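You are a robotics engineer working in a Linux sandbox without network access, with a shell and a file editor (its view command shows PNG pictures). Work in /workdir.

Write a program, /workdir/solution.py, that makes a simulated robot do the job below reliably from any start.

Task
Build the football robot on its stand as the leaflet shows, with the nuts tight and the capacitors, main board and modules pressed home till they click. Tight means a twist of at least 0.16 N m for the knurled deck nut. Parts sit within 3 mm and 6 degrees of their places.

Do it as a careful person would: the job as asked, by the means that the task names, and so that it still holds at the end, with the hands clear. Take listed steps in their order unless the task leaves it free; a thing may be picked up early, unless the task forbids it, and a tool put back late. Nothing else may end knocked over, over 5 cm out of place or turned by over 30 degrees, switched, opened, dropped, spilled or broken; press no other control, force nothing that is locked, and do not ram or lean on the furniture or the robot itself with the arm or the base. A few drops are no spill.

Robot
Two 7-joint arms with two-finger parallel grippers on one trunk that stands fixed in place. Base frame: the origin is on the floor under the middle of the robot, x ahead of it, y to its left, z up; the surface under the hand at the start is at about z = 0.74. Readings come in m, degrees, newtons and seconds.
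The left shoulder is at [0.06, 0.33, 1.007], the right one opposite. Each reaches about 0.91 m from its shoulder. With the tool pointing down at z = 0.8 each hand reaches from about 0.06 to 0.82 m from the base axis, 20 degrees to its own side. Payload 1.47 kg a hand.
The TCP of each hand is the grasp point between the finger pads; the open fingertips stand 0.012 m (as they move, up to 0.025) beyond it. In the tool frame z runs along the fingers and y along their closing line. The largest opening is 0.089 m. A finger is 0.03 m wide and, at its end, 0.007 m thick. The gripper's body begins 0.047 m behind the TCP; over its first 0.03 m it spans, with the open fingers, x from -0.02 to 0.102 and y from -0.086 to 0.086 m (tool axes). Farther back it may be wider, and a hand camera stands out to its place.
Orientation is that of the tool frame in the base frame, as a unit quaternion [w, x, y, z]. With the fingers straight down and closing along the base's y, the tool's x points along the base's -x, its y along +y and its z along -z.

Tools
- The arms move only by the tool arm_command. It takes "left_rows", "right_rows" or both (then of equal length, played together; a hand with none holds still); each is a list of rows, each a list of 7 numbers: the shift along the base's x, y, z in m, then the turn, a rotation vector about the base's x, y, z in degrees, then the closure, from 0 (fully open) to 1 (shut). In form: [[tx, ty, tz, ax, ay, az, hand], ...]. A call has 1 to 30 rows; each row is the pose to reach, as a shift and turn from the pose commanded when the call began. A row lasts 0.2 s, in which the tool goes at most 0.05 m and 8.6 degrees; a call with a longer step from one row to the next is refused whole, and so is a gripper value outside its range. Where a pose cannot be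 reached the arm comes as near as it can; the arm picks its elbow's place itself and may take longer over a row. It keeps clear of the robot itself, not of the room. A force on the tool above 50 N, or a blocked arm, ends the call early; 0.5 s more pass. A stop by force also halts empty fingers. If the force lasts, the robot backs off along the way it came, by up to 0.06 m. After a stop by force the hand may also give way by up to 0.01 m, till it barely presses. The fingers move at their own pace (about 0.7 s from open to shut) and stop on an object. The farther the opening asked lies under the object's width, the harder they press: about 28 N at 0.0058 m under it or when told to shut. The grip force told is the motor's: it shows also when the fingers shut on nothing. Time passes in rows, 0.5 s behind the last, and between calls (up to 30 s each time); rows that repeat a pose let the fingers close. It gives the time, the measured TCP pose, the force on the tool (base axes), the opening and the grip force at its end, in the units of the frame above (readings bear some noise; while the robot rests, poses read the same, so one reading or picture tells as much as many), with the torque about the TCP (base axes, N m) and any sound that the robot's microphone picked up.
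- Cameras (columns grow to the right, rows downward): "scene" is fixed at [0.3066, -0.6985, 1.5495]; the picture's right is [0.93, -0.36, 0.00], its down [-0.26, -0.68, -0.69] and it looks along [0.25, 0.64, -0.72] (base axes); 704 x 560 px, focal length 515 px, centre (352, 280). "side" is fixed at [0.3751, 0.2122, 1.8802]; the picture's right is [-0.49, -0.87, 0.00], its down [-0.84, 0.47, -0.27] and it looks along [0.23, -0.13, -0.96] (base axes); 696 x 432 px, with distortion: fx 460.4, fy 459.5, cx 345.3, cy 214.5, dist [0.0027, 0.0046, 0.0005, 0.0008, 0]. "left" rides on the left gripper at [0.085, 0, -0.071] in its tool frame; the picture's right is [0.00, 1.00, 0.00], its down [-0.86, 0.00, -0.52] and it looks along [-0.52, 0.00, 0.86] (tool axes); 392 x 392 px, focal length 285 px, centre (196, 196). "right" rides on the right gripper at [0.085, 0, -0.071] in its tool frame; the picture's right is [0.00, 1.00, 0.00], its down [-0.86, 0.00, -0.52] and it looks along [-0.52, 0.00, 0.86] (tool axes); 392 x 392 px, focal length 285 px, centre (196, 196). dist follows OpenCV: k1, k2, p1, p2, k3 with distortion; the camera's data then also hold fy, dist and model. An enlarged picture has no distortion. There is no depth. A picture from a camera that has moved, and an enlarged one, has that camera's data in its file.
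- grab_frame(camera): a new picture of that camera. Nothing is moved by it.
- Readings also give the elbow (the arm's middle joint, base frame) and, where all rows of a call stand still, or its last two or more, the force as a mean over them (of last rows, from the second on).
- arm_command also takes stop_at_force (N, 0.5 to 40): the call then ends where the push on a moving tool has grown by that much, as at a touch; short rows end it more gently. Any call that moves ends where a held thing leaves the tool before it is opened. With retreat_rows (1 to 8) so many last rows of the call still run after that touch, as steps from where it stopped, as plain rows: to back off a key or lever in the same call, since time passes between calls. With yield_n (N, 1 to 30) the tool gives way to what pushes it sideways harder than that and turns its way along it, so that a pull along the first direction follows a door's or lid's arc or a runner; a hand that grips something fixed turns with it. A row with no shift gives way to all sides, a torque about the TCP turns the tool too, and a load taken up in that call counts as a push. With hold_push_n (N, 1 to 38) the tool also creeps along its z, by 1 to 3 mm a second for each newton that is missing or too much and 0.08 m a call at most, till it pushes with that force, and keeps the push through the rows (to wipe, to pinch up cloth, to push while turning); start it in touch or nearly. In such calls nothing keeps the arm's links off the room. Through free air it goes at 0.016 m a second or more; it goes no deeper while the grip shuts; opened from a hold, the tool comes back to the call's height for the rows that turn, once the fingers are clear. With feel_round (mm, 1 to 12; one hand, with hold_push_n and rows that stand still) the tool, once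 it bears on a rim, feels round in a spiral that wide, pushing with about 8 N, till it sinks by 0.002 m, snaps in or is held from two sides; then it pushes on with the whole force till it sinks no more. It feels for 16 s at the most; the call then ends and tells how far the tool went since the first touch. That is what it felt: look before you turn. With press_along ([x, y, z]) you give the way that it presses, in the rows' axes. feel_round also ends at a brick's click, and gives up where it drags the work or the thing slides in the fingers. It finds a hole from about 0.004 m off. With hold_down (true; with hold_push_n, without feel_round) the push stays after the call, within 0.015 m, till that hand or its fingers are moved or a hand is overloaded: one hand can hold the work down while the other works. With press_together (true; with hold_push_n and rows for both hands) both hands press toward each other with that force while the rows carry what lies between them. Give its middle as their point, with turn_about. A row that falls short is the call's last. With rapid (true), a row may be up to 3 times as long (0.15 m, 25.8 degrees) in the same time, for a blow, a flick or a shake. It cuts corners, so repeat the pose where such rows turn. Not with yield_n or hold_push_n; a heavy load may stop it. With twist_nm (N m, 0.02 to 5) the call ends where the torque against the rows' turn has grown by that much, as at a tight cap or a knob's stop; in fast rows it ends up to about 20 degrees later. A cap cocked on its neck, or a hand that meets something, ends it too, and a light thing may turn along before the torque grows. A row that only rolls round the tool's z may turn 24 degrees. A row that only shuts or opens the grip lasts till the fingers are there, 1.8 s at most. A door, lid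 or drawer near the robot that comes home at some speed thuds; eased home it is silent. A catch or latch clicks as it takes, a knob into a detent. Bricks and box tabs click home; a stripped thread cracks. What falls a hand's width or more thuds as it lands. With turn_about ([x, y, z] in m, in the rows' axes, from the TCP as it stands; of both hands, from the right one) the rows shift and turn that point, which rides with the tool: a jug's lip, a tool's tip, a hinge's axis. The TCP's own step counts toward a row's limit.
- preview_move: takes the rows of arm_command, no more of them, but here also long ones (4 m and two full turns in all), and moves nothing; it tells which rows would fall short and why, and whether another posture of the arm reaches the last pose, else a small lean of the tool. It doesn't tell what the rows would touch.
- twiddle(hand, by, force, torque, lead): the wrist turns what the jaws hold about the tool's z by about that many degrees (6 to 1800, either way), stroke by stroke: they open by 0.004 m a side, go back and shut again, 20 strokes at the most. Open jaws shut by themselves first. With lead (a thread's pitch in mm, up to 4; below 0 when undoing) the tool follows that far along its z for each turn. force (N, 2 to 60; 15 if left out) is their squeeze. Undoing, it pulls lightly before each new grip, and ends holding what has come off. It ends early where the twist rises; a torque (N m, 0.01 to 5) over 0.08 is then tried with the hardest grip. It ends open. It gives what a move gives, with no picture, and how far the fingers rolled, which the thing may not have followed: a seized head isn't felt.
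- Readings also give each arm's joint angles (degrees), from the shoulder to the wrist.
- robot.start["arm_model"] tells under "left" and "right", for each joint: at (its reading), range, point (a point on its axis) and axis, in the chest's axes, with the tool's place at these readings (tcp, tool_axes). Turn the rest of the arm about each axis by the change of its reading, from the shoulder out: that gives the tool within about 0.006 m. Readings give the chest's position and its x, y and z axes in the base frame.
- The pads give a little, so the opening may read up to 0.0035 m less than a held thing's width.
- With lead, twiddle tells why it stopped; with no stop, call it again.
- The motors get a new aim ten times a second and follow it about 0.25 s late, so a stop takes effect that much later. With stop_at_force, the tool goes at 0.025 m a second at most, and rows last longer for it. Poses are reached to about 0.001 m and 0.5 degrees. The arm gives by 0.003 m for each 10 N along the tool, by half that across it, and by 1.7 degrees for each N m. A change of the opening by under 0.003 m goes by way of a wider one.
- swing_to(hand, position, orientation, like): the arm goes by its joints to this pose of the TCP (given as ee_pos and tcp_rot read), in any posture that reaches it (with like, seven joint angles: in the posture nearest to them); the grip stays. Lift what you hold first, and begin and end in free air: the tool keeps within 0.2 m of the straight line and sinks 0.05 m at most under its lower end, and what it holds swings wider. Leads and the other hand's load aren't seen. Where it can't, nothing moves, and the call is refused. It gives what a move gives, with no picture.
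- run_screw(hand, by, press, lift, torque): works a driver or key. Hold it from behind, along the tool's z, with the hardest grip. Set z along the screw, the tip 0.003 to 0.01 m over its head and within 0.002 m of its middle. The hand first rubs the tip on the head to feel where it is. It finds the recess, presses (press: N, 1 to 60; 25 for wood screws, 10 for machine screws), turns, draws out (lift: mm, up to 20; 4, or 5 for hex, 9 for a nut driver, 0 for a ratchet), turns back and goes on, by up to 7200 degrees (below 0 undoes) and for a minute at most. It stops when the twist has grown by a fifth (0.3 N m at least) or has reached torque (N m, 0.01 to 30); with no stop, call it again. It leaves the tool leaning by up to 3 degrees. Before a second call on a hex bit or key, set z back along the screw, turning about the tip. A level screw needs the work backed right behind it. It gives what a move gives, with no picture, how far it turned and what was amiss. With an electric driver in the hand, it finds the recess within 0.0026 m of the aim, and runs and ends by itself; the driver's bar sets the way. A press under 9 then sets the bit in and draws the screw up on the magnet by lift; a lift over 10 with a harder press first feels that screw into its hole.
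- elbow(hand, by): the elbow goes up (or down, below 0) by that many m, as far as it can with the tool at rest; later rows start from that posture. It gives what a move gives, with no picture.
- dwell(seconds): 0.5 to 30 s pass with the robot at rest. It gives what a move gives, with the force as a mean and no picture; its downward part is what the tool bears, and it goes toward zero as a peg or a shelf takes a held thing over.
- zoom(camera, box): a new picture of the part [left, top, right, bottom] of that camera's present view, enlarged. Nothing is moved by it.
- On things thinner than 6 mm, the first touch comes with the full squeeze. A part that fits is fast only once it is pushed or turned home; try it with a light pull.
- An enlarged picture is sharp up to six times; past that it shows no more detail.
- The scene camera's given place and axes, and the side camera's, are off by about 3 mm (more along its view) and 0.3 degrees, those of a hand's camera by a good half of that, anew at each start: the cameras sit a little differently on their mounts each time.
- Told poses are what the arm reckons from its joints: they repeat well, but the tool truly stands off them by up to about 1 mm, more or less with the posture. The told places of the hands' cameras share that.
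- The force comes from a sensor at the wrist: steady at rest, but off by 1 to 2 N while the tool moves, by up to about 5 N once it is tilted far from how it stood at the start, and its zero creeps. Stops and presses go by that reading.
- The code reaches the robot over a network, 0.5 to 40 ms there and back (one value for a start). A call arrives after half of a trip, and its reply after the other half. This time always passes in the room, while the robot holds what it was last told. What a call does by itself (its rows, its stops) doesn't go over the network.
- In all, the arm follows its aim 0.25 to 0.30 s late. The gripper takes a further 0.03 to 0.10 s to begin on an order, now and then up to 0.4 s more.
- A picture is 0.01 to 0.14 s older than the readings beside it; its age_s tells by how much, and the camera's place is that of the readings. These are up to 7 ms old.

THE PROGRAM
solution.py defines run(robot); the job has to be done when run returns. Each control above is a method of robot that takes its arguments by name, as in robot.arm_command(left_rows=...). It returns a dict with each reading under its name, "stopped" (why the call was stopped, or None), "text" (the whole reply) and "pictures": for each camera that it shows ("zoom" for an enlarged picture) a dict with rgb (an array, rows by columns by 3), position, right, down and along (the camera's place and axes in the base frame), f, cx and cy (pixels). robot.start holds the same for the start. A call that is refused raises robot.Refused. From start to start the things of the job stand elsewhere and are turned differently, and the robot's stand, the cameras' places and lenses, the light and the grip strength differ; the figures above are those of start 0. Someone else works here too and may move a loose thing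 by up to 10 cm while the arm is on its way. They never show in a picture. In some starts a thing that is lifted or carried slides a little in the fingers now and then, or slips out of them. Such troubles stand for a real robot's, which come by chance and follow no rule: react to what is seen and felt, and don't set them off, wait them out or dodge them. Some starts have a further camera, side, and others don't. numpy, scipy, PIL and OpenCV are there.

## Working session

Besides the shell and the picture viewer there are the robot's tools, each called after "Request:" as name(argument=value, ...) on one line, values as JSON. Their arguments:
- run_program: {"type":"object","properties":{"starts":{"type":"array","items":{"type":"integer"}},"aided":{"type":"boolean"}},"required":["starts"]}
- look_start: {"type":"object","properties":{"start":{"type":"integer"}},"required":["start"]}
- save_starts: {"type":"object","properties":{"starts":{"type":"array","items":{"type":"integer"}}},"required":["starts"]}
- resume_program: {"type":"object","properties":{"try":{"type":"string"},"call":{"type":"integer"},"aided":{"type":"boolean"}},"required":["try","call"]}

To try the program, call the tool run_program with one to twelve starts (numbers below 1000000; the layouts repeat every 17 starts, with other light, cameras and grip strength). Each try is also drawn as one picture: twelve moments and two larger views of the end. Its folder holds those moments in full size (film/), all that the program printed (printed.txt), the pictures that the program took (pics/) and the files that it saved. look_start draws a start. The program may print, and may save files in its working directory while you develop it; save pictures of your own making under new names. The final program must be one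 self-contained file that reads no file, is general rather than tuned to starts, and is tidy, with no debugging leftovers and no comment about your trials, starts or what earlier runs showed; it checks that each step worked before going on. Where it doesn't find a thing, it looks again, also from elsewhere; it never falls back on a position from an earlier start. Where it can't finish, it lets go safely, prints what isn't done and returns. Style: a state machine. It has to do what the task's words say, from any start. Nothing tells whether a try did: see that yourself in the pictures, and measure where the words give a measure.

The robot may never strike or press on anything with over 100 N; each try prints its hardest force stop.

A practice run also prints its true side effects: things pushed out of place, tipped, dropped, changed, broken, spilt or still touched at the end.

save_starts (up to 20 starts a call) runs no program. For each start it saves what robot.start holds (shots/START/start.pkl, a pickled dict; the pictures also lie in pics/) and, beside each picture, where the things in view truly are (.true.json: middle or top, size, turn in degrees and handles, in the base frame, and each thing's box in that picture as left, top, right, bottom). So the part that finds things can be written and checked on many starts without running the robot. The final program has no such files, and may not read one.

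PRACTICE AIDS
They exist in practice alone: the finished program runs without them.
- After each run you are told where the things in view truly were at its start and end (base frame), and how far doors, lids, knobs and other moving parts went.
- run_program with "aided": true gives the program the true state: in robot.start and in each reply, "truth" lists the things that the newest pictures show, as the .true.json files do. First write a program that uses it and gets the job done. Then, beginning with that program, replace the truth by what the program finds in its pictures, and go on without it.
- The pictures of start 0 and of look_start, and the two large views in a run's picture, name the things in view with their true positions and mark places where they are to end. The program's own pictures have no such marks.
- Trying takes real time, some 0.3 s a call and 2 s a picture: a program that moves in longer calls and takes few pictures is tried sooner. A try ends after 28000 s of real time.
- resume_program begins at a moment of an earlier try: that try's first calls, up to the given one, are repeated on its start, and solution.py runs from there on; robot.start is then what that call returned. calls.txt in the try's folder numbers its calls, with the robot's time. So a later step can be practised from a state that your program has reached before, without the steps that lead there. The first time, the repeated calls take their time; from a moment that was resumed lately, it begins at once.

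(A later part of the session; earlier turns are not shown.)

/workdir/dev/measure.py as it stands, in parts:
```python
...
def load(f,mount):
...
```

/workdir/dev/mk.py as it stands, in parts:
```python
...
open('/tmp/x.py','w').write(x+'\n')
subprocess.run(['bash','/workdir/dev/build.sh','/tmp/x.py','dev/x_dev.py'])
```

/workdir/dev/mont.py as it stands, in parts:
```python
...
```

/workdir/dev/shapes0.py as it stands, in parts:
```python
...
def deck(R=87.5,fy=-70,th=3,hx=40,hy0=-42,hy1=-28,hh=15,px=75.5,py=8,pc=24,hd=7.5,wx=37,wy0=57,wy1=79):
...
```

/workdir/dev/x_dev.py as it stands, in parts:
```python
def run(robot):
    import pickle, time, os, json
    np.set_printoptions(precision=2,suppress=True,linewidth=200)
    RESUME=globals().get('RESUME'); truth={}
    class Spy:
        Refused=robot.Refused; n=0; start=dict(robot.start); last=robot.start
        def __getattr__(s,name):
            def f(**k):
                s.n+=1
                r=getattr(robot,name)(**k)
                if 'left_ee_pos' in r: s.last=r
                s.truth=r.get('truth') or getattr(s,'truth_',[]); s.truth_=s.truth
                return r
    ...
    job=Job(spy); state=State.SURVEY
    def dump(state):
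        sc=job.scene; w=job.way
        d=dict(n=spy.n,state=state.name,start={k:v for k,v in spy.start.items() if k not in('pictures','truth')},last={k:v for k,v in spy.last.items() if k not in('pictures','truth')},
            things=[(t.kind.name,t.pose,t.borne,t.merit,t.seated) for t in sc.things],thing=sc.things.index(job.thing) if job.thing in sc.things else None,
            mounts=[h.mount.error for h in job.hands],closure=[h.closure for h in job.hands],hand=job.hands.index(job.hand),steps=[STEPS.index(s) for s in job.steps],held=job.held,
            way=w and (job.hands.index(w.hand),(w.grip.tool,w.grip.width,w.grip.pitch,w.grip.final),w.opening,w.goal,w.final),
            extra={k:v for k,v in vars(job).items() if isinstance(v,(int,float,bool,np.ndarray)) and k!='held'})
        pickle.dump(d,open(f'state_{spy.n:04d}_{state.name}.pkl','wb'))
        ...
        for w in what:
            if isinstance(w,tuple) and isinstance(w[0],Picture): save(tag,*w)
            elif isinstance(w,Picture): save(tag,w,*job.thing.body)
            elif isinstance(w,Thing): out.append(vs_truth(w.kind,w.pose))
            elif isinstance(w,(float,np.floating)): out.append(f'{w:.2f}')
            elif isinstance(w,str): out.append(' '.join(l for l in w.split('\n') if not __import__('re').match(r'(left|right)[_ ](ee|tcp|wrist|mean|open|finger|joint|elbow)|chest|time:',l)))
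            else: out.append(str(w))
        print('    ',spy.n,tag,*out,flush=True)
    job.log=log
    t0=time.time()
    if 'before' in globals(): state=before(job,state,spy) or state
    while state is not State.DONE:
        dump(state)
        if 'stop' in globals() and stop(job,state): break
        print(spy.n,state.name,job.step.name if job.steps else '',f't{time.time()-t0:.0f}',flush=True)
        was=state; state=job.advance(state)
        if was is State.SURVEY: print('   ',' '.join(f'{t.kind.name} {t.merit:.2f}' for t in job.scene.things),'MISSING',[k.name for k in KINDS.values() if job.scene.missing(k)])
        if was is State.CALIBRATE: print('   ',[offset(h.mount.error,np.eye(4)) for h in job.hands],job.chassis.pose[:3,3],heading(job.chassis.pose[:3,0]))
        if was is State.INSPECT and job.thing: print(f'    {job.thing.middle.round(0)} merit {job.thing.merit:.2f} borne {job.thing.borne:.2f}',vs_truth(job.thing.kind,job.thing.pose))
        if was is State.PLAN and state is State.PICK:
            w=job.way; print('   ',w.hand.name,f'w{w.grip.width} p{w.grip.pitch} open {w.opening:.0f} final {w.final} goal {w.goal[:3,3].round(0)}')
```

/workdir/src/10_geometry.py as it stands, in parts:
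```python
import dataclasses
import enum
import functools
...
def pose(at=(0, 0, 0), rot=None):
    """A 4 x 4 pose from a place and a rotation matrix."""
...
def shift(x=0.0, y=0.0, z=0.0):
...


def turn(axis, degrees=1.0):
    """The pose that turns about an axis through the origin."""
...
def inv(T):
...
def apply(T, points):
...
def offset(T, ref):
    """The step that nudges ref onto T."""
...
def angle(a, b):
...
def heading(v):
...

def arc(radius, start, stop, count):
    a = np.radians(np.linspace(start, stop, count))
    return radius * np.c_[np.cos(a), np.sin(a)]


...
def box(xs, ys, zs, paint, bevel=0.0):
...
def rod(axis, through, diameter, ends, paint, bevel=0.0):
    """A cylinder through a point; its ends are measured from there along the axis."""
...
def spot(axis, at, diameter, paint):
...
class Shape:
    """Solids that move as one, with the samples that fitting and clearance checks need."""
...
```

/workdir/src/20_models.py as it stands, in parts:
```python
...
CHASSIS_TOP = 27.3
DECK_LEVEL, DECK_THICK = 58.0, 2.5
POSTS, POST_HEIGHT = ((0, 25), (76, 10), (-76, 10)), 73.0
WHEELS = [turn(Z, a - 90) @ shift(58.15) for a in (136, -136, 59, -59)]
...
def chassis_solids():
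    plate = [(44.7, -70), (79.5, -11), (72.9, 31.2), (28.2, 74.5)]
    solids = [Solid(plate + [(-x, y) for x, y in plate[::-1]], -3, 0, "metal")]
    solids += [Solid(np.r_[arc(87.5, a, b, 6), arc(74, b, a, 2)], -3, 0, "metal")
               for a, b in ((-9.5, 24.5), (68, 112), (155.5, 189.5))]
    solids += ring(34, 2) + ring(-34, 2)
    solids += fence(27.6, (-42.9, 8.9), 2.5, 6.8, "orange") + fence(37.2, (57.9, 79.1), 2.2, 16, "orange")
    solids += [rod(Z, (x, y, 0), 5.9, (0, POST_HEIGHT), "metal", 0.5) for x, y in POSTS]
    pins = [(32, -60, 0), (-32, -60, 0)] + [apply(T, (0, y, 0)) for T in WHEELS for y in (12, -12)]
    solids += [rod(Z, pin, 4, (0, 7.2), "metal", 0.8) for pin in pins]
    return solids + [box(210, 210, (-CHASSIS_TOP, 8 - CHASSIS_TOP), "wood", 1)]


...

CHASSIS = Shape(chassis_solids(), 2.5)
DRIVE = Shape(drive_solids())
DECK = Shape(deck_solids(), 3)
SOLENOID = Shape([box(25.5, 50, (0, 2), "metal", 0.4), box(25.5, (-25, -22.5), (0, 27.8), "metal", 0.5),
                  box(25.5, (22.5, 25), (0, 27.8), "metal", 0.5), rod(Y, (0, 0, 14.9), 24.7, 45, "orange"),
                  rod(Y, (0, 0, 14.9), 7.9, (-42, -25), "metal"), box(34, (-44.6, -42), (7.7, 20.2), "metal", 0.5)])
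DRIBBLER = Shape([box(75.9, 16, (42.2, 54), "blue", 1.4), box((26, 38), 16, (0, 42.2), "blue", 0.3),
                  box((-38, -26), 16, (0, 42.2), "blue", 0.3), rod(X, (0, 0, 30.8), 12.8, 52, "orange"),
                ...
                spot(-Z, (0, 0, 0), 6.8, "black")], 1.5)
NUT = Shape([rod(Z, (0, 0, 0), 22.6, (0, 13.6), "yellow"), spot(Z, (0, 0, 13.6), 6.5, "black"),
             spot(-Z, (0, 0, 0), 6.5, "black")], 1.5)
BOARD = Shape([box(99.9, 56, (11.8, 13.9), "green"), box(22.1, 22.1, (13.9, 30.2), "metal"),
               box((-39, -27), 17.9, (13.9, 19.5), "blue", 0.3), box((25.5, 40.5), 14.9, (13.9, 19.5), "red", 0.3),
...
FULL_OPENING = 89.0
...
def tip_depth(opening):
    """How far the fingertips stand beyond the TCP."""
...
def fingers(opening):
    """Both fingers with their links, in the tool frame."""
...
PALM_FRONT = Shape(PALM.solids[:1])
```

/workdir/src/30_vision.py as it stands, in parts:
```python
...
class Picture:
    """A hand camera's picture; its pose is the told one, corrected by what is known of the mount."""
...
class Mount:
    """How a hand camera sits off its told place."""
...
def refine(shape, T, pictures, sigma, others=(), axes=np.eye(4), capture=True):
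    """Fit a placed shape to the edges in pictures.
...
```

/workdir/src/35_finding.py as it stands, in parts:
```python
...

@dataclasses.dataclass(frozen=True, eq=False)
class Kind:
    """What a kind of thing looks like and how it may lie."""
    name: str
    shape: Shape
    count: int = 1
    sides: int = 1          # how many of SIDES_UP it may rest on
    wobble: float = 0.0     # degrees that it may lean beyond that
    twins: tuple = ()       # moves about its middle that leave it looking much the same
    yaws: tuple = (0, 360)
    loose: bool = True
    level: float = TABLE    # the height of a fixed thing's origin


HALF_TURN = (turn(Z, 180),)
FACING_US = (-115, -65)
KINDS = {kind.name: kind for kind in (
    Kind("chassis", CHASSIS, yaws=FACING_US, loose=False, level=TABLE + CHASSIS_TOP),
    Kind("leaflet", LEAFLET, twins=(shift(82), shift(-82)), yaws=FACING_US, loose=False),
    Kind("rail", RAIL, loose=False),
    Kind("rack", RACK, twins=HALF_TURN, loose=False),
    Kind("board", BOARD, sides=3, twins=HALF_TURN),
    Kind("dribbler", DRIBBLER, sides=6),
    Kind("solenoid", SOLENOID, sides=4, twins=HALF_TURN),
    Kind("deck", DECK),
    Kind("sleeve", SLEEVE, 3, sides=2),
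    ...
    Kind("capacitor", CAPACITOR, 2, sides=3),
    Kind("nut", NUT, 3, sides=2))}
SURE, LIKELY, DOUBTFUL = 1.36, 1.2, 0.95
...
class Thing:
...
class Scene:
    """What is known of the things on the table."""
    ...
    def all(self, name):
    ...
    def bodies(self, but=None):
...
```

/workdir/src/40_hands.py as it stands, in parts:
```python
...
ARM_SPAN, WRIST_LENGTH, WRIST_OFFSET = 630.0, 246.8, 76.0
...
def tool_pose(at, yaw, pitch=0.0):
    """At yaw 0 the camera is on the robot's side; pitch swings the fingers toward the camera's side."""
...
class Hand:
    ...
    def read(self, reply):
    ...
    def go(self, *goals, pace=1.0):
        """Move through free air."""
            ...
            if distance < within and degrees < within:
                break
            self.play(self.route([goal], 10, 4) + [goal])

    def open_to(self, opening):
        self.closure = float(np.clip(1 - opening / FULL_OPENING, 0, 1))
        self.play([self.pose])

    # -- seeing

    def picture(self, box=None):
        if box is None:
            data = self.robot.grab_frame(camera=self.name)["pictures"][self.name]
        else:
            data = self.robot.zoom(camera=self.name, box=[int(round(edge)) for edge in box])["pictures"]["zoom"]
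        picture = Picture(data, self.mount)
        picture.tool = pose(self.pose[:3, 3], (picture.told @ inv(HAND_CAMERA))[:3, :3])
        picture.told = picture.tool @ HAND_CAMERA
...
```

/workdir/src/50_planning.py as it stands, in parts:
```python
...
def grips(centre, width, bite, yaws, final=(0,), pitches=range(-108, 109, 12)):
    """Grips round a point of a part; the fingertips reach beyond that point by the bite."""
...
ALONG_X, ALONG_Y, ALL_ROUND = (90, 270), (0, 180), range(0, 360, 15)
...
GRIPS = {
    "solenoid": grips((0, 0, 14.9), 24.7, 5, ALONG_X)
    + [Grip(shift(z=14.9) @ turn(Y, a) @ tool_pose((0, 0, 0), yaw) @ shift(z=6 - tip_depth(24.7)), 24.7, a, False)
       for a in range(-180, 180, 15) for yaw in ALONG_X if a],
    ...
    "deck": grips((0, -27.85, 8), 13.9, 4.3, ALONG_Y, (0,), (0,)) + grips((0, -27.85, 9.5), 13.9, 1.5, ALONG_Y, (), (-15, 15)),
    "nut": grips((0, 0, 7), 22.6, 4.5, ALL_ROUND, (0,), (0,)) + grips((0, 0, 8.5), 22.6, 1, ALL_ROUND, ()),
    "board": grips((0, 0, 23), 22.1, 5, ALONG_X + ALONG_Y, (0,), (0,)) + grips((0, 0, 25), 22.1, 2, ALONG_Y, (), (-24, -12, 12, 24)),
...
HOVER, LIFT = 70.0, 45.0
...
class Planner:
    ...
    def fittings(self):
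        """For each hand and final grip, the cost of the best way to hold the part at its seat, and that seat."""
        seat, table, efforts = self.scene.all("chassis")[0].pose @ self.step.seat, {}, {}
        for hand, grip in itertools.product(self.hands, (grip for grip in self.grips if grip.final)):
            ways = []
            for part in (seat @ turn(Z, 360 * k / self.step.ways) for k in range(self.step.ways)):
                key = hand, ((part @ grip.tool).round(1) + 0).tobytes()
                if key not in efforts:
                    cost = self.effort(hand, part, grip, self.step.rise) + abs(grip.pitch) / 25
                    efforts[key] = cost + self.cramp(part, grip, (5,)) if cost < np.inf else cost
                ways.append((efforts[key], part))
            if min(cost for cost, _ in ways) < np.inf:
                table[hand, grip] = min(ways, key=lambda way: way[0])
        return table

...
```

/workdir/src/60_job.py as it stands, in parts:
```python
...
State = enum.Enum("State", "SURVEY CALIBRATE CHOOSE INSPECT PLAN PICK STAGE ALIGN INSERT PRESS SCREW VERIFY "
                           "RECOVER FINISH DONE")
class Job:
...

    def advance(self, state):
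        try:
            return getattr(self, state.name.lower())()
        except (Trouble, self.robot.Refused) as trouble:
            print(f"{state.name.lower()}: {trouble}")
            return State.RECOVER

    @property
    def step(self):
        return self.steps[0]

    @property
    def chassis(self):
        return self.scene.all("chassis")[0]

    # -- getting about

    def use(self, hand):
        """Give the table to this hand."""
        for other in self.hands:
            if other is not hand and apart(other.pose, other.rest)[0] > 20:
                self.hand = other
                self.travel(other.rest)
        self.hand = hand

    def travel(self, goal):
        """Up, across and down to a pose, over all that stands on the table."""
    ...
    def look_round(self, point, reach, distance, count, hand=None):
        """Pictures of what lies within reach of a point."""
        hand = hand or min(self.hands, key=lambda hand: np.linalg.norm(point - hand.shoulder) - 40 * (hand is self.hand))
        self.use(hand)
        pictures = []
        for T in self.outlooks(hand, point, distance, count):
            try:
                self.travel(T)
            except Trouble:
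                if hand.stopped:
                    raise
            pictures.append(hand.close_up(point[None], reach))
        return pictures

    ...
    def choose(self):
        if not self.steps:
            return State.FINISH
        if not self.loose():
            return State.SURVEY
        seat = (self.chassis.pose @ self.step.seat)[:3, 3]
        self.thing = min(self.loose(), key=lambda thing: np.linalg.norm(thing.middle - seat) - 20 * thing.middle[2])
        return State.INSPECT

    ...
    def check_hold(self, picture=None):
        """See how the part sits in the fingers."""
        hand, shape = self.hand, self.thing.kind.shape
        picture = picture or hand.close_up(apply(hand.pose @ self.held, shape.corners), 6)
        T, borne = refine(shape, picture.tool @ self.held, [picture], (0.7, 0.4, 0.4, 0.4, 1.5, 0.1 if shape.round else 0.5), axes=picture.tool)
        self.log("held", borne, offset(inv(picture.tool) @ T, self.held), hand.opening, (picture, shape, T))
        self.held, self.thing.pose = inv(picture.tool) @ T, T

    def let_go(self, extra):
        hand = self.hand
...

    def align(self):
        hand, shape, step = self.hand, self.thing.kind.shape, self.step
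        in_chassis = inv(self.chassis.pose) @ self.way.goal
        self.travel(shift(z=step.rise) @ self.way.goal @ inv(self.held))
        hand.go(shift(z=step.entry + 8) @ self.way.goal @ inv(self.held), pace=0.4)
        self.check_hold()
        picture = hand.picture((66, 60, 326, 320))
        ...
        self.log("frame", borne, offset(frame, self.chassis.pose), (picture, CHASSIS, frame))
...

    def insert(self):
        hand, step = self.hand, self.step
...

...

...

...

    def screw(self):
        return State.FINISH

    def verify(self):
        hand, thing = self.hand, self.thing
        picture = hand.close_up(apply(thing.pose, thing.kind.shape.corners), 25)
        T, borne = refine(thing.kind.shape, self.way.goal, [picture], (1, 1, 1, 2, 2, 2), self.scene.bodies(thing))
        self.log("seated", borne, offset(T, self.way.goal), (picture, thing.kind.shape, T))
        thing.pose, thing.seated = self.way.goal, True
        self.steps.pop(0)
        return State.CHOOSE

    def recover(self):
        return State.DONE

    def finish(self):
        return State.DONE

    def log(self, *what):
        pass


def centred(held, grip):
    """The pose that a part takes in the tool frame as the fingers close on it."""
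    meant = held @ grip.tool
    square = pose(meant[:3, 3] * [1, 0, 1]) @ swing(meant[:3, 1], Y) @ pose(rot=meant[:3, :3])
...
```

View /tmp/m.png

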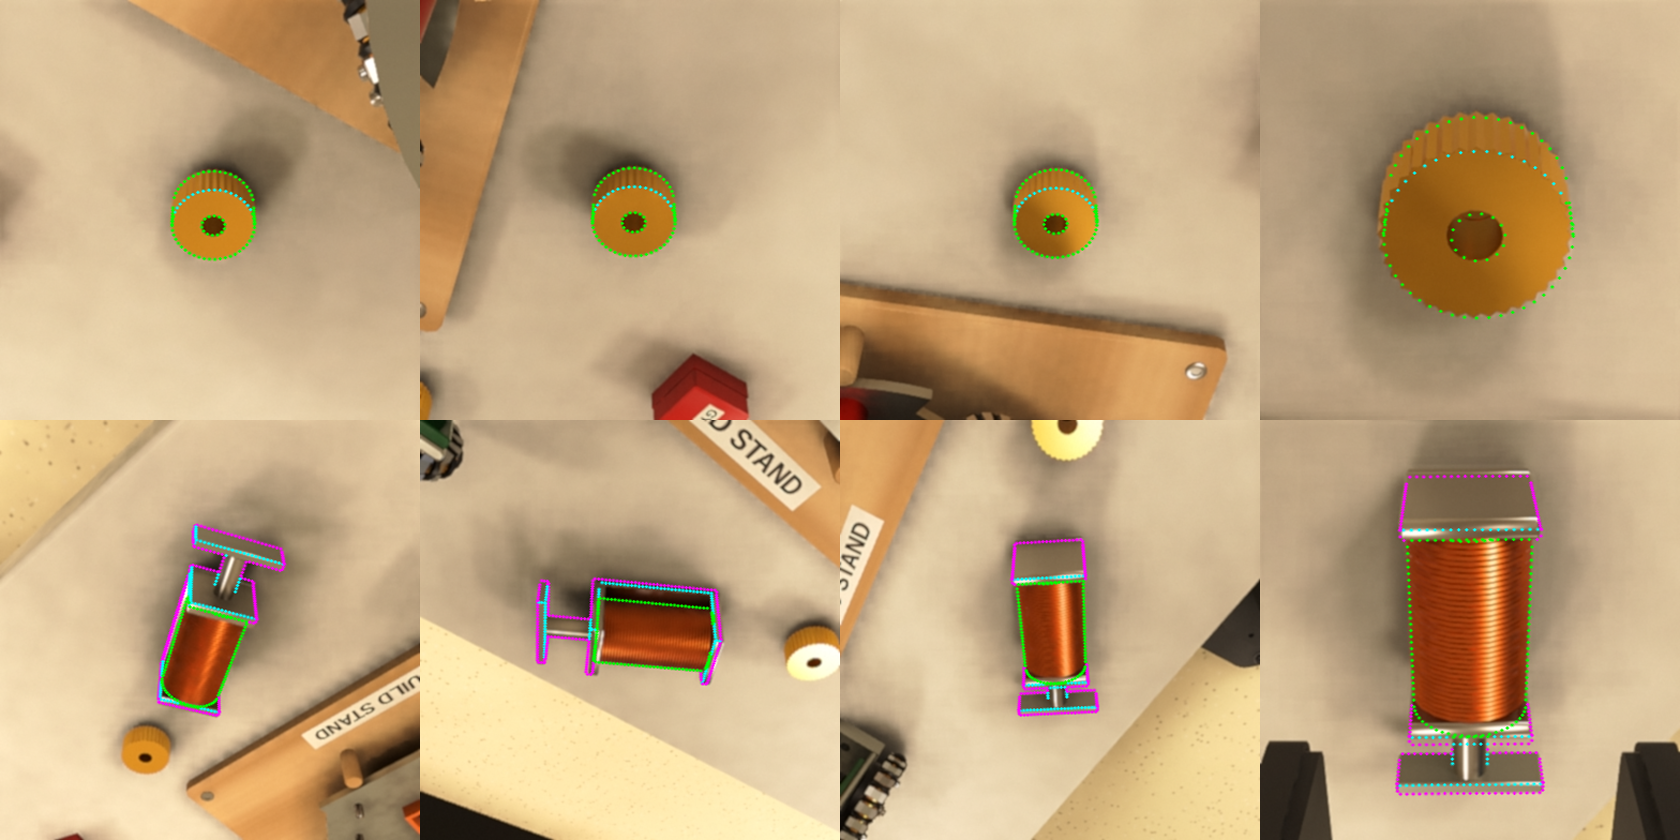

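```bash
cd /workdir && python - <<'E'
p='src/20_models.py'; s=open(p).read()
old=s[s.index("SOLENOID = Shape("):s.index("DRIBBLER = Shape(")]
s=s.replace(old,'''SOLENOID = Shape([box(26, 50, (0, 2), "metal", 0.4), box(26, (-25, -22.4), (0, 28), "metal", 1),
                  box(26, (22.4, 25), (0, 28), "metal", 1), rod(Y, (0, 0, 15.2), 25, 44.8, "orange"),
                  rod(Y, (0, 0, 15.2), 8, (-41.8, -25), "metal"), box(34, (-45, -41.8), (8, 20.2), "metal", 1)])
''')
old=s[s.index("NUT = Shape("):s.index("BOARD = Shape(")]
s=s.replace(old,'''NUT = Shape([rod(Z, (0, 0, 0), 22.5, (4.3, 14), "yellow"), rod(Z, (0, 0, 0), 12, (0, 4.3), "yellow"),
             spot(Z, (0, 0, 14), 6.4, "black"), spot(-Z, (0, 0, 0), 6.4, "black")], 1.5)
''')
s=s.replace('''    solids += [rod(Z, pin, 4, (0, 7.2), "metal", 0.8) for pin in pins]
    return solids + [box(210, 210, (-CHASSIS_TOP, 8 - CHASSIS_TOP), "wood", 1)]''','''    return solids + [rod(Z, pin, 4, (0, 7.2), "metal", 0.8) for pin in pins]''')
s=s.replace('''CHASSIS = Shape(chassis_solids(), 2.5)
''','''CHASSIS = Shape(chassis_solids(), 2.5)
CHASSIS_ON_STAND = Shape(CHASSIS.solids + [box(210, 210, (-CHASSIS_TOP, 8 - CHASSIS_TOP), "wood", 1)], 2.5)
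''')
open(p,'w').write(s)

p='src/35_finding.py'; s=open(p).read()
s=s.replace('Kind("chassis", CHASSIS,','Kind("chassis", CHASSIS_ON_STAND,').replace('Kind("nut", NUT, 3, sides=2)','Kind("nut", NUT, 3, sides=3)')
open(p,'w').write(s)

p='src/50_planning.py'; s=open(p).read()
old=s[s.index("@dataclasses.dataclass(frozen=True, eq=False)\nclass Step"):s.index("@dataclasses.dataclass(frozen=True, eq=False)\nclass Grip")]
s=s.replace(old,'''@dataclasses.dataclass(frozen=True, eq=False)
class Step:
    name: str
    host: str               # the part that it is fitted to
    seat: np.ndarray        # in the host's frame
    entry: float            # how high over its seat the part begins to engage
    rise: float             # how high over its seat it is free of all the rest
    ways: int = 1           # in how many turned ways it fits
    finish: str = "rest"    # or "click", or "screw"


DECK_TOP = DECK_LEVEL + DECK_THICK
STEPS = [Step("solenoid", "chassis", shift(0, -17), 7, 85), Step("dribbler", "chassis", shift(0, -60), 8, 85, 2),
         *[Step("drive", "chassis", T, 8, 85) for T in WHEELS],
         *[Step("capacitor", "chassis", shift(x, 2), 8, 85, 24, "click") for x in (34, -34)],
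         *[Step("sleeve", "chassis", shift(*post), POST_HEIGHT, 85, 24) for post in POSTS],
         Step("deck", "chassis", shift(z=DECK_LEVEL), 15, 30),
         *[Step("nut", "chassis", shift(*post, DECK_TOP), 12.5, 28, 24, "screw") for post in POSTS],
         Step("board", "deck", shift(0, -28, DECK_THICK), 10.5, 28, 1, "click"),
         Step("gyro", "board", shift(33, 0, 13.9), 5.6, 30, 2, "click"),
         Step("radio", "board", shift(-33, 0, 13.9), 5.6, 30, 2, "click"),
         Step("battery", "deck", shift(0, 68.5, -DECK_LEVEL), DECK_TOP, 85)]


''')
s=s.replace("grips((0, 0, 14.9), 24.7, 5, ALONG_X)","grips((0, 0, 15), 26, 5, ALONG_X)").replace("shift(z=14.9) @ turn(Y, a) @ tool_pose((0, 0, 0), yaw) @ shift(z=6 - tip_depth(24.7)), 24.7,","shift(z=15) @ turn(Y, a) @ tool_pose((0, 0, 0), yaw) @ shift(z=6 - tip_depth(26)), 26,")
s=s.replace('grips((0, 0, 7), 22.6, 4.5, ALL_ROUND, (0,), (0,)) + grips((0, 0, 8.5), 22.6, 1, ALL_ROUND, ())','grips((0, 0, 9), 22.6, 5, ALL_ROUND, (0,), (0,)) + grips((0, 0, 9), 22.6, 2, ALL_ROUND, ())')
s=s.replace('''seat, table, efforts = self.scene.all("chassis")[0].pose @ self.step.seat, {}, {}''','''seat, table, efforts = self.scene.all(self.step.host)[0].pose @ self.step.seat, {}, {}''')
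open(p,'w').write(s)

p='src/40_hands.py'; s=open(p).read()
s=s.replace('''    # -- seeing
''','''    def raise_elbow(self):
        """Bring the elbow back up where it has wandered to one side."""
        line = apply(self.pose, -WRIST_LENGTH * Z) - self.shoulder
        if angle(np.cross(line, self.elbow - self.shoulder), np.cross(line, Z)) > 30:
            with contextlib.suppress(self.robot.Refused):
                self.read(self.robot.elbow(hand=self.name, by=0.2))
                self.aim = self.pose

    def twiddle(self, degrees, torque):
        """Screw on what lies between the fingers; returns how far they turned it."""
        reply = self.robot.twiddle(hand=self.name, by=degrees, lead=1.0, torque=torque)
        self.read(reply)
        self.aim, self.closure = self.pose, 1 - self.opening / FULL_OPENING
        return reply["fingers rolled"]

    # -- seeing
''')
open(p,'w').write(s)
p='src/10_geometry.py'; s=open(p).read()
s=s.replace("import dataclasses\n","import contextlib\nimport dataclasses\n")
s=s.replace('''def arc(radius''','''def levelled(T):
    return pose(T[:3, 3]) @ turn(Z, heading(T[:3, 0]))


def arc(radius''')
open(p,'w').write(s)

p='src/60_job.py'; s=open(p).read()
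s=s.replace('''        self.use(hand)
        pictures = []
''','''        self.use(hand)
        hand.raise_elbow()
        pictures = []
''')
s=s.replace('''        seat = (self.chassis.pose @ self.step.seat)[:3, 3]
''','''        seat = (self.host.pose @ self.step.seat)[:3, 3]
''')
s=s.replace('''    # -- getting about
''','''    @property
    def host(self):
        return self.scene.all(self.step.host)[0]

    # -- getting about
''')
old=s[s.index("    def align(self)"):s.index("    def insert(self)")]
s=s.replace(old,'''    def refit(self, thing, pictures, width):
        """A level pose of the chassis or of a fitted part, as these pictures show it."""
        shape = CHASSIS if thing is self.chassis else thing.kind.shape
        lean = 1.5 if thing.kind.name == "deck" else 0.1
        T, borne = refine(shape, thing.pose, pictures, (width, width, 0.4, lean, lean, 0.6 * width), self.scene.bodies(thing))
        self.log(thing.kind.name, borne, offset(T, thing.pose), (pictures[-1], shape, T))
        return levelled(T)

    def track(self, pictures):
        """Follow the robot that is being built as it shifts on its stand."""
        topmost = next((deck for deck in self.scene.all("deck") if deck.seated), self.chassis)
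        move = self.refit(topmost, pictures, 1.2) @ inv(topmost.pose)
        for thing in self.scene.things:
            if thing.seated or thing is self.chassis:
                thing.pose = move @ thing.pose
        if self.host is not topmost:
            self.host.pose = self.refit(self.host, pictures, 0.4)

    def align(self):
        hand, step = self.hand, self.step
        in_host = inv(self.host.pose) @ self.way.goal
        self.travel(shift(z=step.rise) @ self.way.goal @ inv(self.held))
        hand.go(shift(z=step.entry + 8) @ self.way.goal @ inv(self.held), pace=0.4)
        pictures = [self.check_hold(), hand.picture((46, 0, 346, 300))]
        self.track(pictures)
        self.way.goal = self.host.pose @ in_host
        return State.INSERT

''')
s=s.replace('''        self.held, self.thing.pose = inv(picture.tool) @ T, T
''','''        self.held, self.thing.pose = inv(picture.tool) @ T, T
        return picture
''')
s=s.replace('''(0.7, 0.4, 0.4, 0.4, 1.5, 0.1 if shape.round else 0.5), axes=picture.tool)''','''(0.7, 0.4, 0.4, 0.4, 1.5, 0.1 if shape.round else 0.5),
                          self.scene.bodies(self.thing), picture.tool)''')
old=s[s.index("    def screw(self)"):s.index("    def recover(self)")]
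s=s.replace(old,'''    def screw(self):
        hand, turned = self.hand, 0
        self.held = None
        for _ in range(4):
            turned += hand.twiddle(1800, 0.25)
            self.log("twiddle", turned, hand.pose[2, 3] - (self.way.goal @ self.way.grip.tool)[2, 3], hand.text)
            if hand.stopped:
                break
        hand.go(hand.pose @ shift(z=-HOVER), pace=0.4)
        return State.VERIFY

    def verify(self):
        hand, thing, shape = self.hand, self.thing, self.thing.kind.shape
        thing.pose, in_host = self.way.goal, inv(self.host.pose) @ self.way.goal
        picture = hand.picture((46, 0, 346, 300))
        if thing.kind.name != "deck":
            self.track([picture])
        goal = self.host.pose @ in_host
        T, borne = refine(shape, goal, [picture], (1, 1, 1, 2, 2, 2), self.scene.bodies(thing))
        self.log("seated", borne, offset(T, goal), (picture, shape, T))
        thing.pose, thing.seated = pose((*T[:2, 3], goal[2, 3]), levelled(T)[:3, :3]), True
        self.steps.pop(0)
        return State.CHOOSE

''')
open(p,'w').write(s)

p='dev/x_dev.py'; s=open(p).read()
s=s.replace('''                r=getattr(robot,name)(**k)
''','''                t=time.time(); r=getattr(robot,name)(**k); spent[name]=spent.get(name,0)+time.time()-t
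''').replace("truth={}","spent={}; cams={}")
s=s.replace('''    job.log=log
''','''    job.log=log
    def spy_pic(h):
        take=h.picture
        def picture(box=None):
            p=take(box); cv2.imwrite(f'p_{spy.n:04d}.jpg',p.rgb[...,::-1],[cv2.IMWRITE_JPEG_QUALITY,98,cv2.IMWRITE_JPEG_SAMPLING_FACTOR,cv2.IMWRITE_JPEG_SAMPLING_FACTOR_444])
            cams[spy.n]=dict(hand=h.name,told=p.told,tool=p.tool,f=p.f,centre=p.centre,opening=h.opening,truth=spy.truth); return p
        h.picture=picture
    for h in job.hands: spy_pic(h)
''')
s=s.replace('''        dump(state)
''','''        dump(state); pickle.dump(cams,open('cams.pkl','wb'))
''')
s+='''    pickle.dump(cams,open('cams.pkl','wb'))
    print('real time',round(time.time()-t0),{k:round(v) for k,v in spent.items()},'cpu',round(time.process_time()))
'''
open(p,'w').write(s)
E
cat >> dev/data.py <<'E'
def run_dir(run): return sorted(glob.glob(f'/workdir/runs/{run}*'))[0]
def state(run,n,kind='*'): return pickle.load(open(glob.glob(f'{run_dir(run)}/state_{n:04d}_{kind}.pkl')[0],'rb'))
def scene_of(d):
    sc=Scene(); sc.things=[Thing(KINDS[n],*r) for n,*r in d['things']]; return sc
def pic(run,n,d):
    c=pickle.load(open(run_dir(run)+'/cams.pkl','rb'))[n]; p=Picture.__new__(Picture); p.rgb=cv2.imread(f'{run_dir(run)}/p_{n:04d}.jpg')[...,::-1].copy()
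    p.mount=Mount(); p.mount.error=d['mounts'][c['hand']=='right']; p.f,p.centre,p.told,p.tool,p.truth,p.n=c['f'],c['centre'],c['told'],c['tool'],c['truth'],n
    p.blockers=[(fingers(round(c['opening'])),p.tool),(PALM_FRONT,p.tool)]; return p
def pics(run,a,b,d): return [pic(run,n,d) for n in sorted(pickle.load(open(run_dir(run)+'/cams.pkl','rb'))) if a<n<=b]
E
python dev/mk.py 013 538
```

```text
1793 solution.py
/workdir/runs/013_start0/state_0538_SCREW.pkl
```

Request:
resume_program(try="013_start0", call=538, aided=true)

```text
start 0: the program ran to its end; ended at 1952 s after 208 calls; force stops 0; side effects: none; picture: runs/015_start0/film.png
truly, at the start (base frame, m): drive unit middle [0.79, 0.404, 0.759], turned 60.0 degrees; drive unit middle [0.433, 0.415, 0.759], turned 88.0 degrees; drive unit middle [0.508, 0.041, 0.768], turned 179.0 degrees; drive unit middle [0.411, 0.253, 0.759], turned 127.0 degrees; kicker solenoid middle [0.459, -0.076, 0.754], turned -147.0 degrees; dribbler head middle [0.546, -0.32, 0.767], turned 32.0 degrees; spacer sleeve middle [0.759, -0.188, 0.778], turned -88.0 degrees; spacer sleeve middle [0.76, -0.242, 0.778], turned -88.0 degrees; spacer sleeve middle [0.762, -0.297, 0.778], turned -88.0 degrees; deck plate middle [0.654, 0.169, 0.747], turned -101.0 degrees; battery pack middle [0.671, -0.446, 0.795], turned -90.0 degrees; kicker capacitor middle [0.486, -0.452, 0.765], turned -101.0 degrees; kicker capacitor middle [0.648, -0.176, 0.765], turned -56.0 degrees; knurled deck nut middle [0.598, -0.424, 0.747], turned 134.0 degrees; knurled deck nut middle [0.593, -0.196, 0.747], turned 66.0 degrees; knurled deck nut middle [0.495, -0.148, 0.747], turned -116.0 degrees
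truly, at the end (base frame, m): drive unit middle [0.599, -0.106, 0.792], turned -124.0 degrees; drive unit middle [0.605, 0.007, 0.792], turned 118.0 degrees; drive unit middle [0.68, -0.099, 0.792], turned -47.0 degrees; drive unit middle [0.686, -0.008, 0.792], turned 41.0 degrees; dribbler head middle [0.576, -0.048, 0.795], turned 86.0 degrees; spacer sleeve middle [0.641, -0.128, 0.797], turned -90.0 degrees; deck plate middle [0.645, -0.05, 0.833], turned -93.0 degrees; battery pack middle [0.705, -0.054, 0.823], turned -92.0 degrees; knurled deck nut middle [0.65, 0.025, 0.836], turned -108.0 degrees; knurled deck nut middle [0.661, -0.052, 0.836], turned 90.0 degrees; knurled deck nut middle [0.642, -0.127, 0.836], turned -167.0 degrees; main board middle [0.608, -0.048, 0.845], turned -93.0 degrees; radio module middle [0.61, -0.015, 0.852], turned 87.0 degrees; gyro module middle [0.606, -0.081, 0.852], turned -93.0 degrees; floor plate middle [0.644, -0.051, 0.803], turned -93.0 degrees; leaflet middle [0.939, -0.132, 0.873], turned -95.0 degrees
 0.1  -0.38  0.22 -0.   -0.    0.04]
     692 seated 0.74 [ 0.01 -0.62 -0.31 -1.21  0.12 -0.17]
692 CHOOSE radio t1060
692 INSPECT radio t1060
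    [ 696. -289.  748.] merit 1.79 borne 0.75 
699 PLAN radio t1075
    right w25.8 p0 open 42 final True goal [609. -15. 843.]
699 PICK radio t1075
     702 hover 0.76 
     706 grip 25.50 25.80 [-0.13  0.14  0.02]
     708 held 0.71 [-0.25 -0.37  0.08 -0.03 -0.13 -0.04] 25.50
708 ALIGN radio t1090
     711 held 0.69 [ 0.15 -0.06  0.11  0.02  0.28 -0.03] 25.50
     712 deck 0.66 [ 0.58 -0.11 -0.03 -0.21  0.16  0.11]
     712 board 0.55 [0.03 0.02 0.14 0.   0.   0.01]
712 INSERT radio t1103
     713 over 9.77 [-0.14  0.08  9.77 -0.2   0.1   0.03]
     714 down 4.97 [-0.24 -0.32  4.97  0.04  0.02  0.03] [-0.2  0.   0.7] True [] [ 244. -217. 1212.]
     715 felt 0.57 [-0.04 -0.02  0.57  0.03 -0.31  0.03] [-2.06 -1.37  6.19] the right tool went since the first touch: [-0.0002, -0.0001, -0.0038] heard: snap stopped in row 3 (right hand): it sank and bears again, or is held from two sides; the commanded pose is now the measured one
715 PRESS radio t1123
     715 pressed 0.57 [-2.06 -1.37  6.19] stopped in row 3 (right hand): it sank and bears again, or is held from two sides; the commanded pose is now the measured one ['heard: snap']
717 VERIFY radio t1126
     718 deck 0.63 [ 0.28 -0.06 -0.06 -0.33  0.35  0.01]
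     718 board 0.58 [-0.06  0.1   0.05 -0.01 -0.   -0.04]
     718 seated 0.74 [ 0.01  0.63 -0.24  1.4  -0.24  0.26]
718 CHOOSE battery t1127
718 INSPECT battery t1127
    [ 670. -446.  794.] merit 1.28 borne 0.41 [truth-est [0.8 0.3 0.6] tilt 0/0 yaw -90.0/-91]
725 PLAN battery t1146
    right w34.8 p12 open 51 final True goal [704. -53. 768.]
725 PICK battery t1146
     728 hover 0.21 [truth-est [ 0.1 -0.6  0.7] tilt 0/0 yaw -90.0/-91]
     731 grip 34.40 34.80 [ 0.13  0.53 -0.04]
     733 held 0.30 [-0.19  0.   -0.03  0.03 -0.3   0.01] 34.40
733 ALIGN battery t1159
     736 held 0.31 [-0.08 -0.01 -0.02  0.02 -0.15  0.  ] 34.40
     737 deck 0.72 [-0.38  0.48  0.08 -0.05  0.93 -0.09]
737 INSERT battery t1168
     741 over 64.86 [-0.14  0.1  64.87  0.39  0.06  0.17]
     743 down -0.52 [ 0.36 -0.3  -0.53 -0.3  -0.15  0.1 ] [-0.6  0.   2.7] False [] [ 276. -232. 1187.]
745 VERIFY battery t1192
     746 deck 0.61 [ 0.08 -0.02 -0.04 -0.17  0.38 -0.06]
     746 seated 0.42 [-0.32 -0.01 -0.08  0.24  0.52  0.16]
746 CHOOSE  t1193
746 FINISH  t1193
real time 1193 {'twiddle': 720, 'arm_command': 417, 'zoom': 33} cpu 24
```

```bash
cd /workdir; cp -r src /tmp/src_v1; grep -v "CHOOSE\|VERIFY\|PLAN \|PICK \|ALIGN\|INSERT" runs/015_start0/printed.txt | head -75 | cut -c1-330
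```

```text
538 SCREW nut t0
     539 twiddle 1040.00 3.02 fingers rolled: 1040.0 strokes: 7
     540 twiddle 2110.00 -0.78 fingers rolled: 1070.0 strokes: 7
     541 twiddle 2244.00 -1.28 fingers rolled: 134.0 strokes: 3 stopped: the twist at the wrist rose to the torque asked for
     543 deck 0.50 [ 1.1   1.65  0.19  0.18  0.19 -0.31]
     543 chassis 0.45 [-0.06 -0.01  0.    0.    0.    0.  ]
     543 seated 0.66 [-0.08 -1.65 -0.78  0.49  0.16 -0.  ]
543 INSPECT nut t241
    [ 494. -148.  747.] merit 1.62 borne 0.58 [truth-est [ 0.6 -0.3  0.2] tilt 0/0 yaw -116.0/86]
    right w22.6 p0 open 33 final True goal [ 645. -124.  828.]
     552 hover 0.49 [truth-est [ 0.8 -1.   0.3] tilt 0/0 yaw -116.0/86]
     558 grip 22.70 22.60 [-0.66 -0.04  0.48]
     560 held 0.50 [ 0.19 -0.36  0.06 -0.02 -0.04 -0.  ] 22.70
     563 held 0.47 [ 0.01 -0.07  0.   -0.01 -0.07 -0.  ] 22.70
     564 deck 0.45 [-0.6   0.97 -0.01 -0.27 -0.26 -0.42]
     564 chassis 0.35 [-0.01 -0.    0.   -0.   -0.   -0.  ]
     568 over 16.65 [ 0.05  0.14 16.65 -0.26  0.19  0.22]
     569 down 13.25 [ 0.55  0.24 13.25 -0.26  0.19  0.22] [-0.4 -0.2  0.9] True [] [ 262. -274. 1219.]
     570 felt 5.84 [-3.15 -1.06  5.85 -0.35 -0.12 -0.35] [-1.03 -0.74  7.5 ] the right tool went since the first touch: [-0.0039, -0.0013, -0.0074] stopped in row 3 (right hand): it sank and bears again, or is held from two sides; the commanded pose is now the measured one
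570 SCREW nut t309
     571 twiddle 1120.00 1.68 fingers rolled: 1120.0 strokes: 7
     572 twiddle 2140.00 0.28 fingers rolled: 1020.0 strokes: 8 stopped: the twist at the wrist rose to the torque asked for
     574 deck 0.55 [ 0.32 -1.76 -0.07  0.78  0.41 -0.09]
     574 chassis 0.27 [-0.03  0.02  0.01  0.    0.   -0.01]
     574 seated 0.12 [-0.2   0.09  0.05 -0.06 -0.09 -0.  ]
574 INSPECT nut t510
    [ 597. -423.  747.] merit 1.65 borne 0.61 [truth-est [ 0.7 -1.1  0.2] tilt 0/1 yaw 134.0/171]
    right w22.6 p0 open 39 final False goal [439. -50. 740.]
     583 hover 0.51 [truth-est [ 0.3 -1.5  0.2] tilt 0/1 yaw 134.0/171]
     589 grip 22.70 22.60 [-0.44 -0.02  0.52]
     591 held 0.53 [ 0.41 -0.34  0.16 -0.01  0.01  0.  ] 22.70
591 STAGE nut t548
     593 held 0.57 [ 0.02 -0.08  0.03 -0.01  0.07  0.  ] 22.70
     594 staged [0.1 0.2 0.5] 739.72
596 INSPECT nut t561
    [438. -51. 746.] merit 1.61 borne 0.56 [truth-est [ 1.1 -0.3  0.5] tilt 0/0 yaw 84.0/120]
    left w22.6 p0 open 39 final True goal [646.  27. 828.]
     606 hover 0.51 [truth-est [ 0.3 -0.1  0.5] tilt 0/0 yaw 84.0/120]
     612 grip 22.70 22.60 [-0.56 -0.76 -0.53]
     614 held 0.61 [-0.4  -0.12 -0.2  -0.01 -0.09 -0.  ] 22.70
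     618 held 0.70 [-0.02 -0.04 -0.06 -0.    0.02  0.  ] 22.70
     619 deck 0.69 [ 0.32 -0.64  0.    0.16  0.01  0.04]
     619 chassis 0.36 [-0.08 -0.2   0.08 -0.    0.    0.02]
     623 over 14.90 [ 0.39  0.64 14.9   0.2   0.16  0.1 ]
     624 down 13.00 [ 0.29  0.84 13.    0.2   0.16  0.1 ] [-0.5 -0.8 -0.4] True [] [ 233.  121. 1129.]
     625 felt 5.80 [ 2.89 -1.56  5.8   0.36  0.12  0.  ] [-1.54 -0.09  6.64] the left tool went since the first touch: [0.0022, -0.0024, -0.0073] stopped in row 3 (left hand): it sank and bears again, or is held from two sides; the commanded pose is now the measured one
625 SCREW nut t637
     626 twiddle 1140.00 3.57 fingers rolled: 1140.0 strokes: 7
     627 twiddle 2189.00 1.47 fingers rolled: 1049.0 strokes: 8 stopped: the twist at the wrist rose to the torque asked for
     629 deck 0.58 [ 0.02  0.69  0.01 -0.68  0.14 -0.81]
     629 chassis 0.00 [0. 0. 0. 0. 0. 0.]
     629 seated 0.69 [ 2.02 -1.32 -0.64  0.35  0.81 -0.  ]
629 INSPECT board t923
    [694. 465. 755.] merit 1.53 borne 0.61 [truth-est [ 0.9  0.2 -0.3] tilt 0/0 yaw 37.0/37]
    left w22.1 p0 open 38 final True goal [608. -48. 828.]
     640 hover 0.59 [truth-est [ 0.5  0.  -0.4] tilt 0/0 yaw 37.0/37]
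     646 grip 22.10 22.10 [-0.88 -0.77 -0.45]
     648 held 0.70 [ 0.07 -0.19  0.05  0.09  0.08  0.02] 22.10
     652 held 0.55 [ 0.02 -0.01 -0.01  0.   -0.22  0.03] 22.10
     653 deck 0.68 [-0.26 -0.62  0.05 -0.02 -0.04 -1.38]
     657 over 14.36 [ 0.1  -0.17 14.36 -0.43  0.02  0.41]
     658 down 1.06 [-0.1   0.13  1.06  0.02 -0.22 -0.05] [-1.3  0.  -1.6] True ['heard: snap'] [ 294.  237. 1165.]
658 PRESS board t976
     658 pressed 1.06 [-1.3  0.  -1.6] stopped in row 13 (left hand): the force on the tool changed by as much as was asked; the commanded pose now lies on the row's line, as far along as the tool got ['heard: snap']
     661 deck 0.71 [-0.25 -0.17  0.02  0.05 -0.04 -0.31]
     661 seated 0.61 [ 0.24  0.08  0.84 -0.2  -0.35  0.25]
661 INSPECT gyro t979
    [ 530. -242.  748.] merit 1.74 borne 0.72 
    right w22.8 p0 open 39 final True goal [606. -81. 842.]
     672 hover 0.74 
     678 grip 22.70 22.80 [-0.14  0.04  0.14]
     680 held 0.53 [ 0.04 -0.33  0.11 -0.03  0.04 -0.  ] 22.70
     683 held 0.67 [ 0.33 -0.04  0.15  0.01  0.79  0.01] 22.70
     684 deck 0.63 [-0.47  0.41  0.04  0.2   0.14 -0.1 ]
     684 board 0.63 [-0.25  0.24  0.23 -0.    0.    0.15]
```

View /workdir/runs/015_start0/film.png

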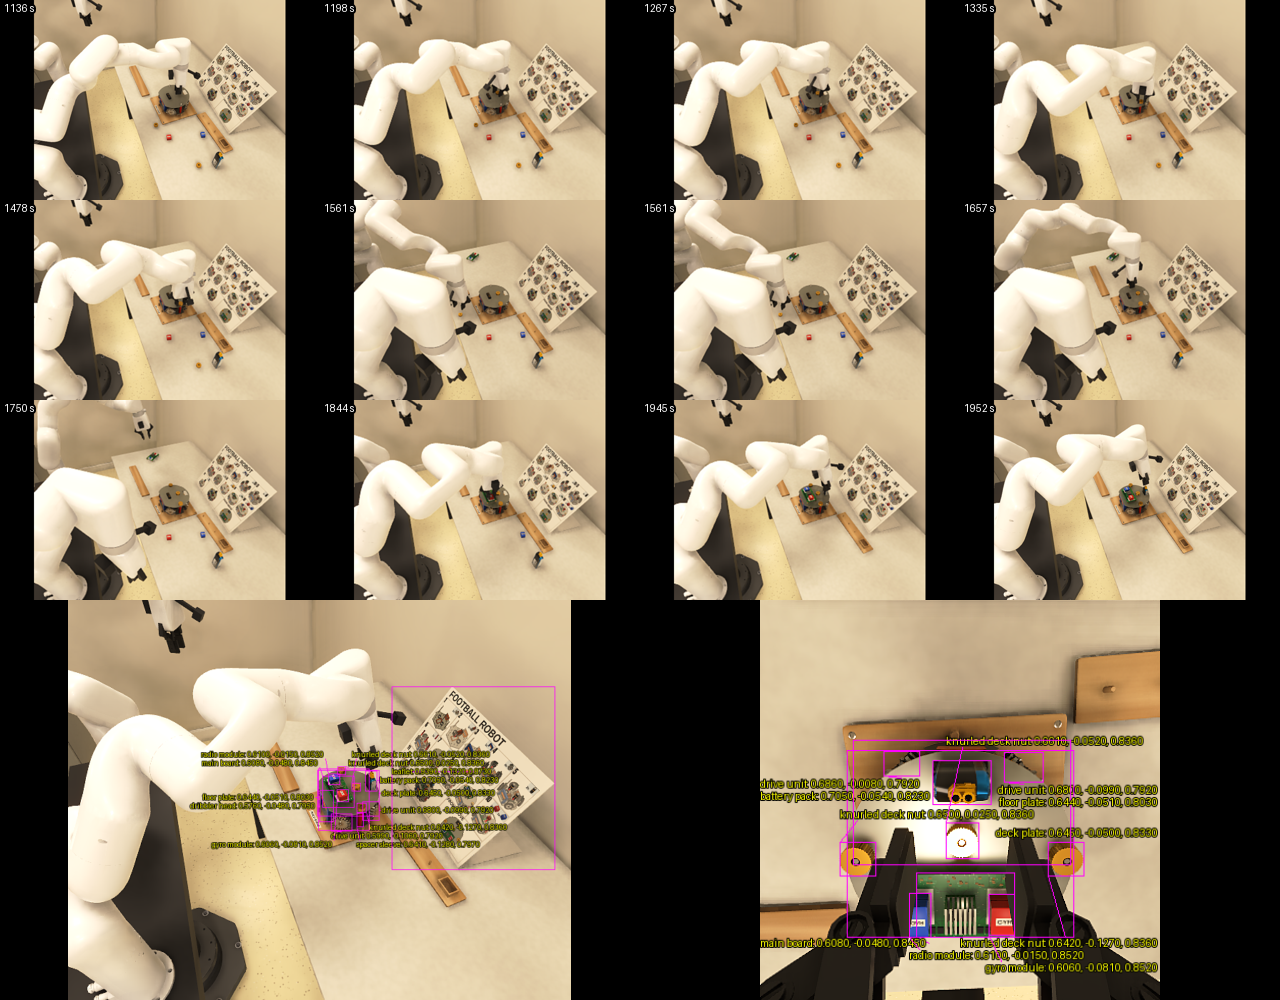

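```bash
cd /workdir && python dev/mont.py 4 420 runs/015_start0/v_0{543_deck,563_held,564_deck,574_deck,618_held,619_deck,629_deck,653_deck,661_deck,684_board,733_held,737_deck}.jpg
```

```text
(no output)
```

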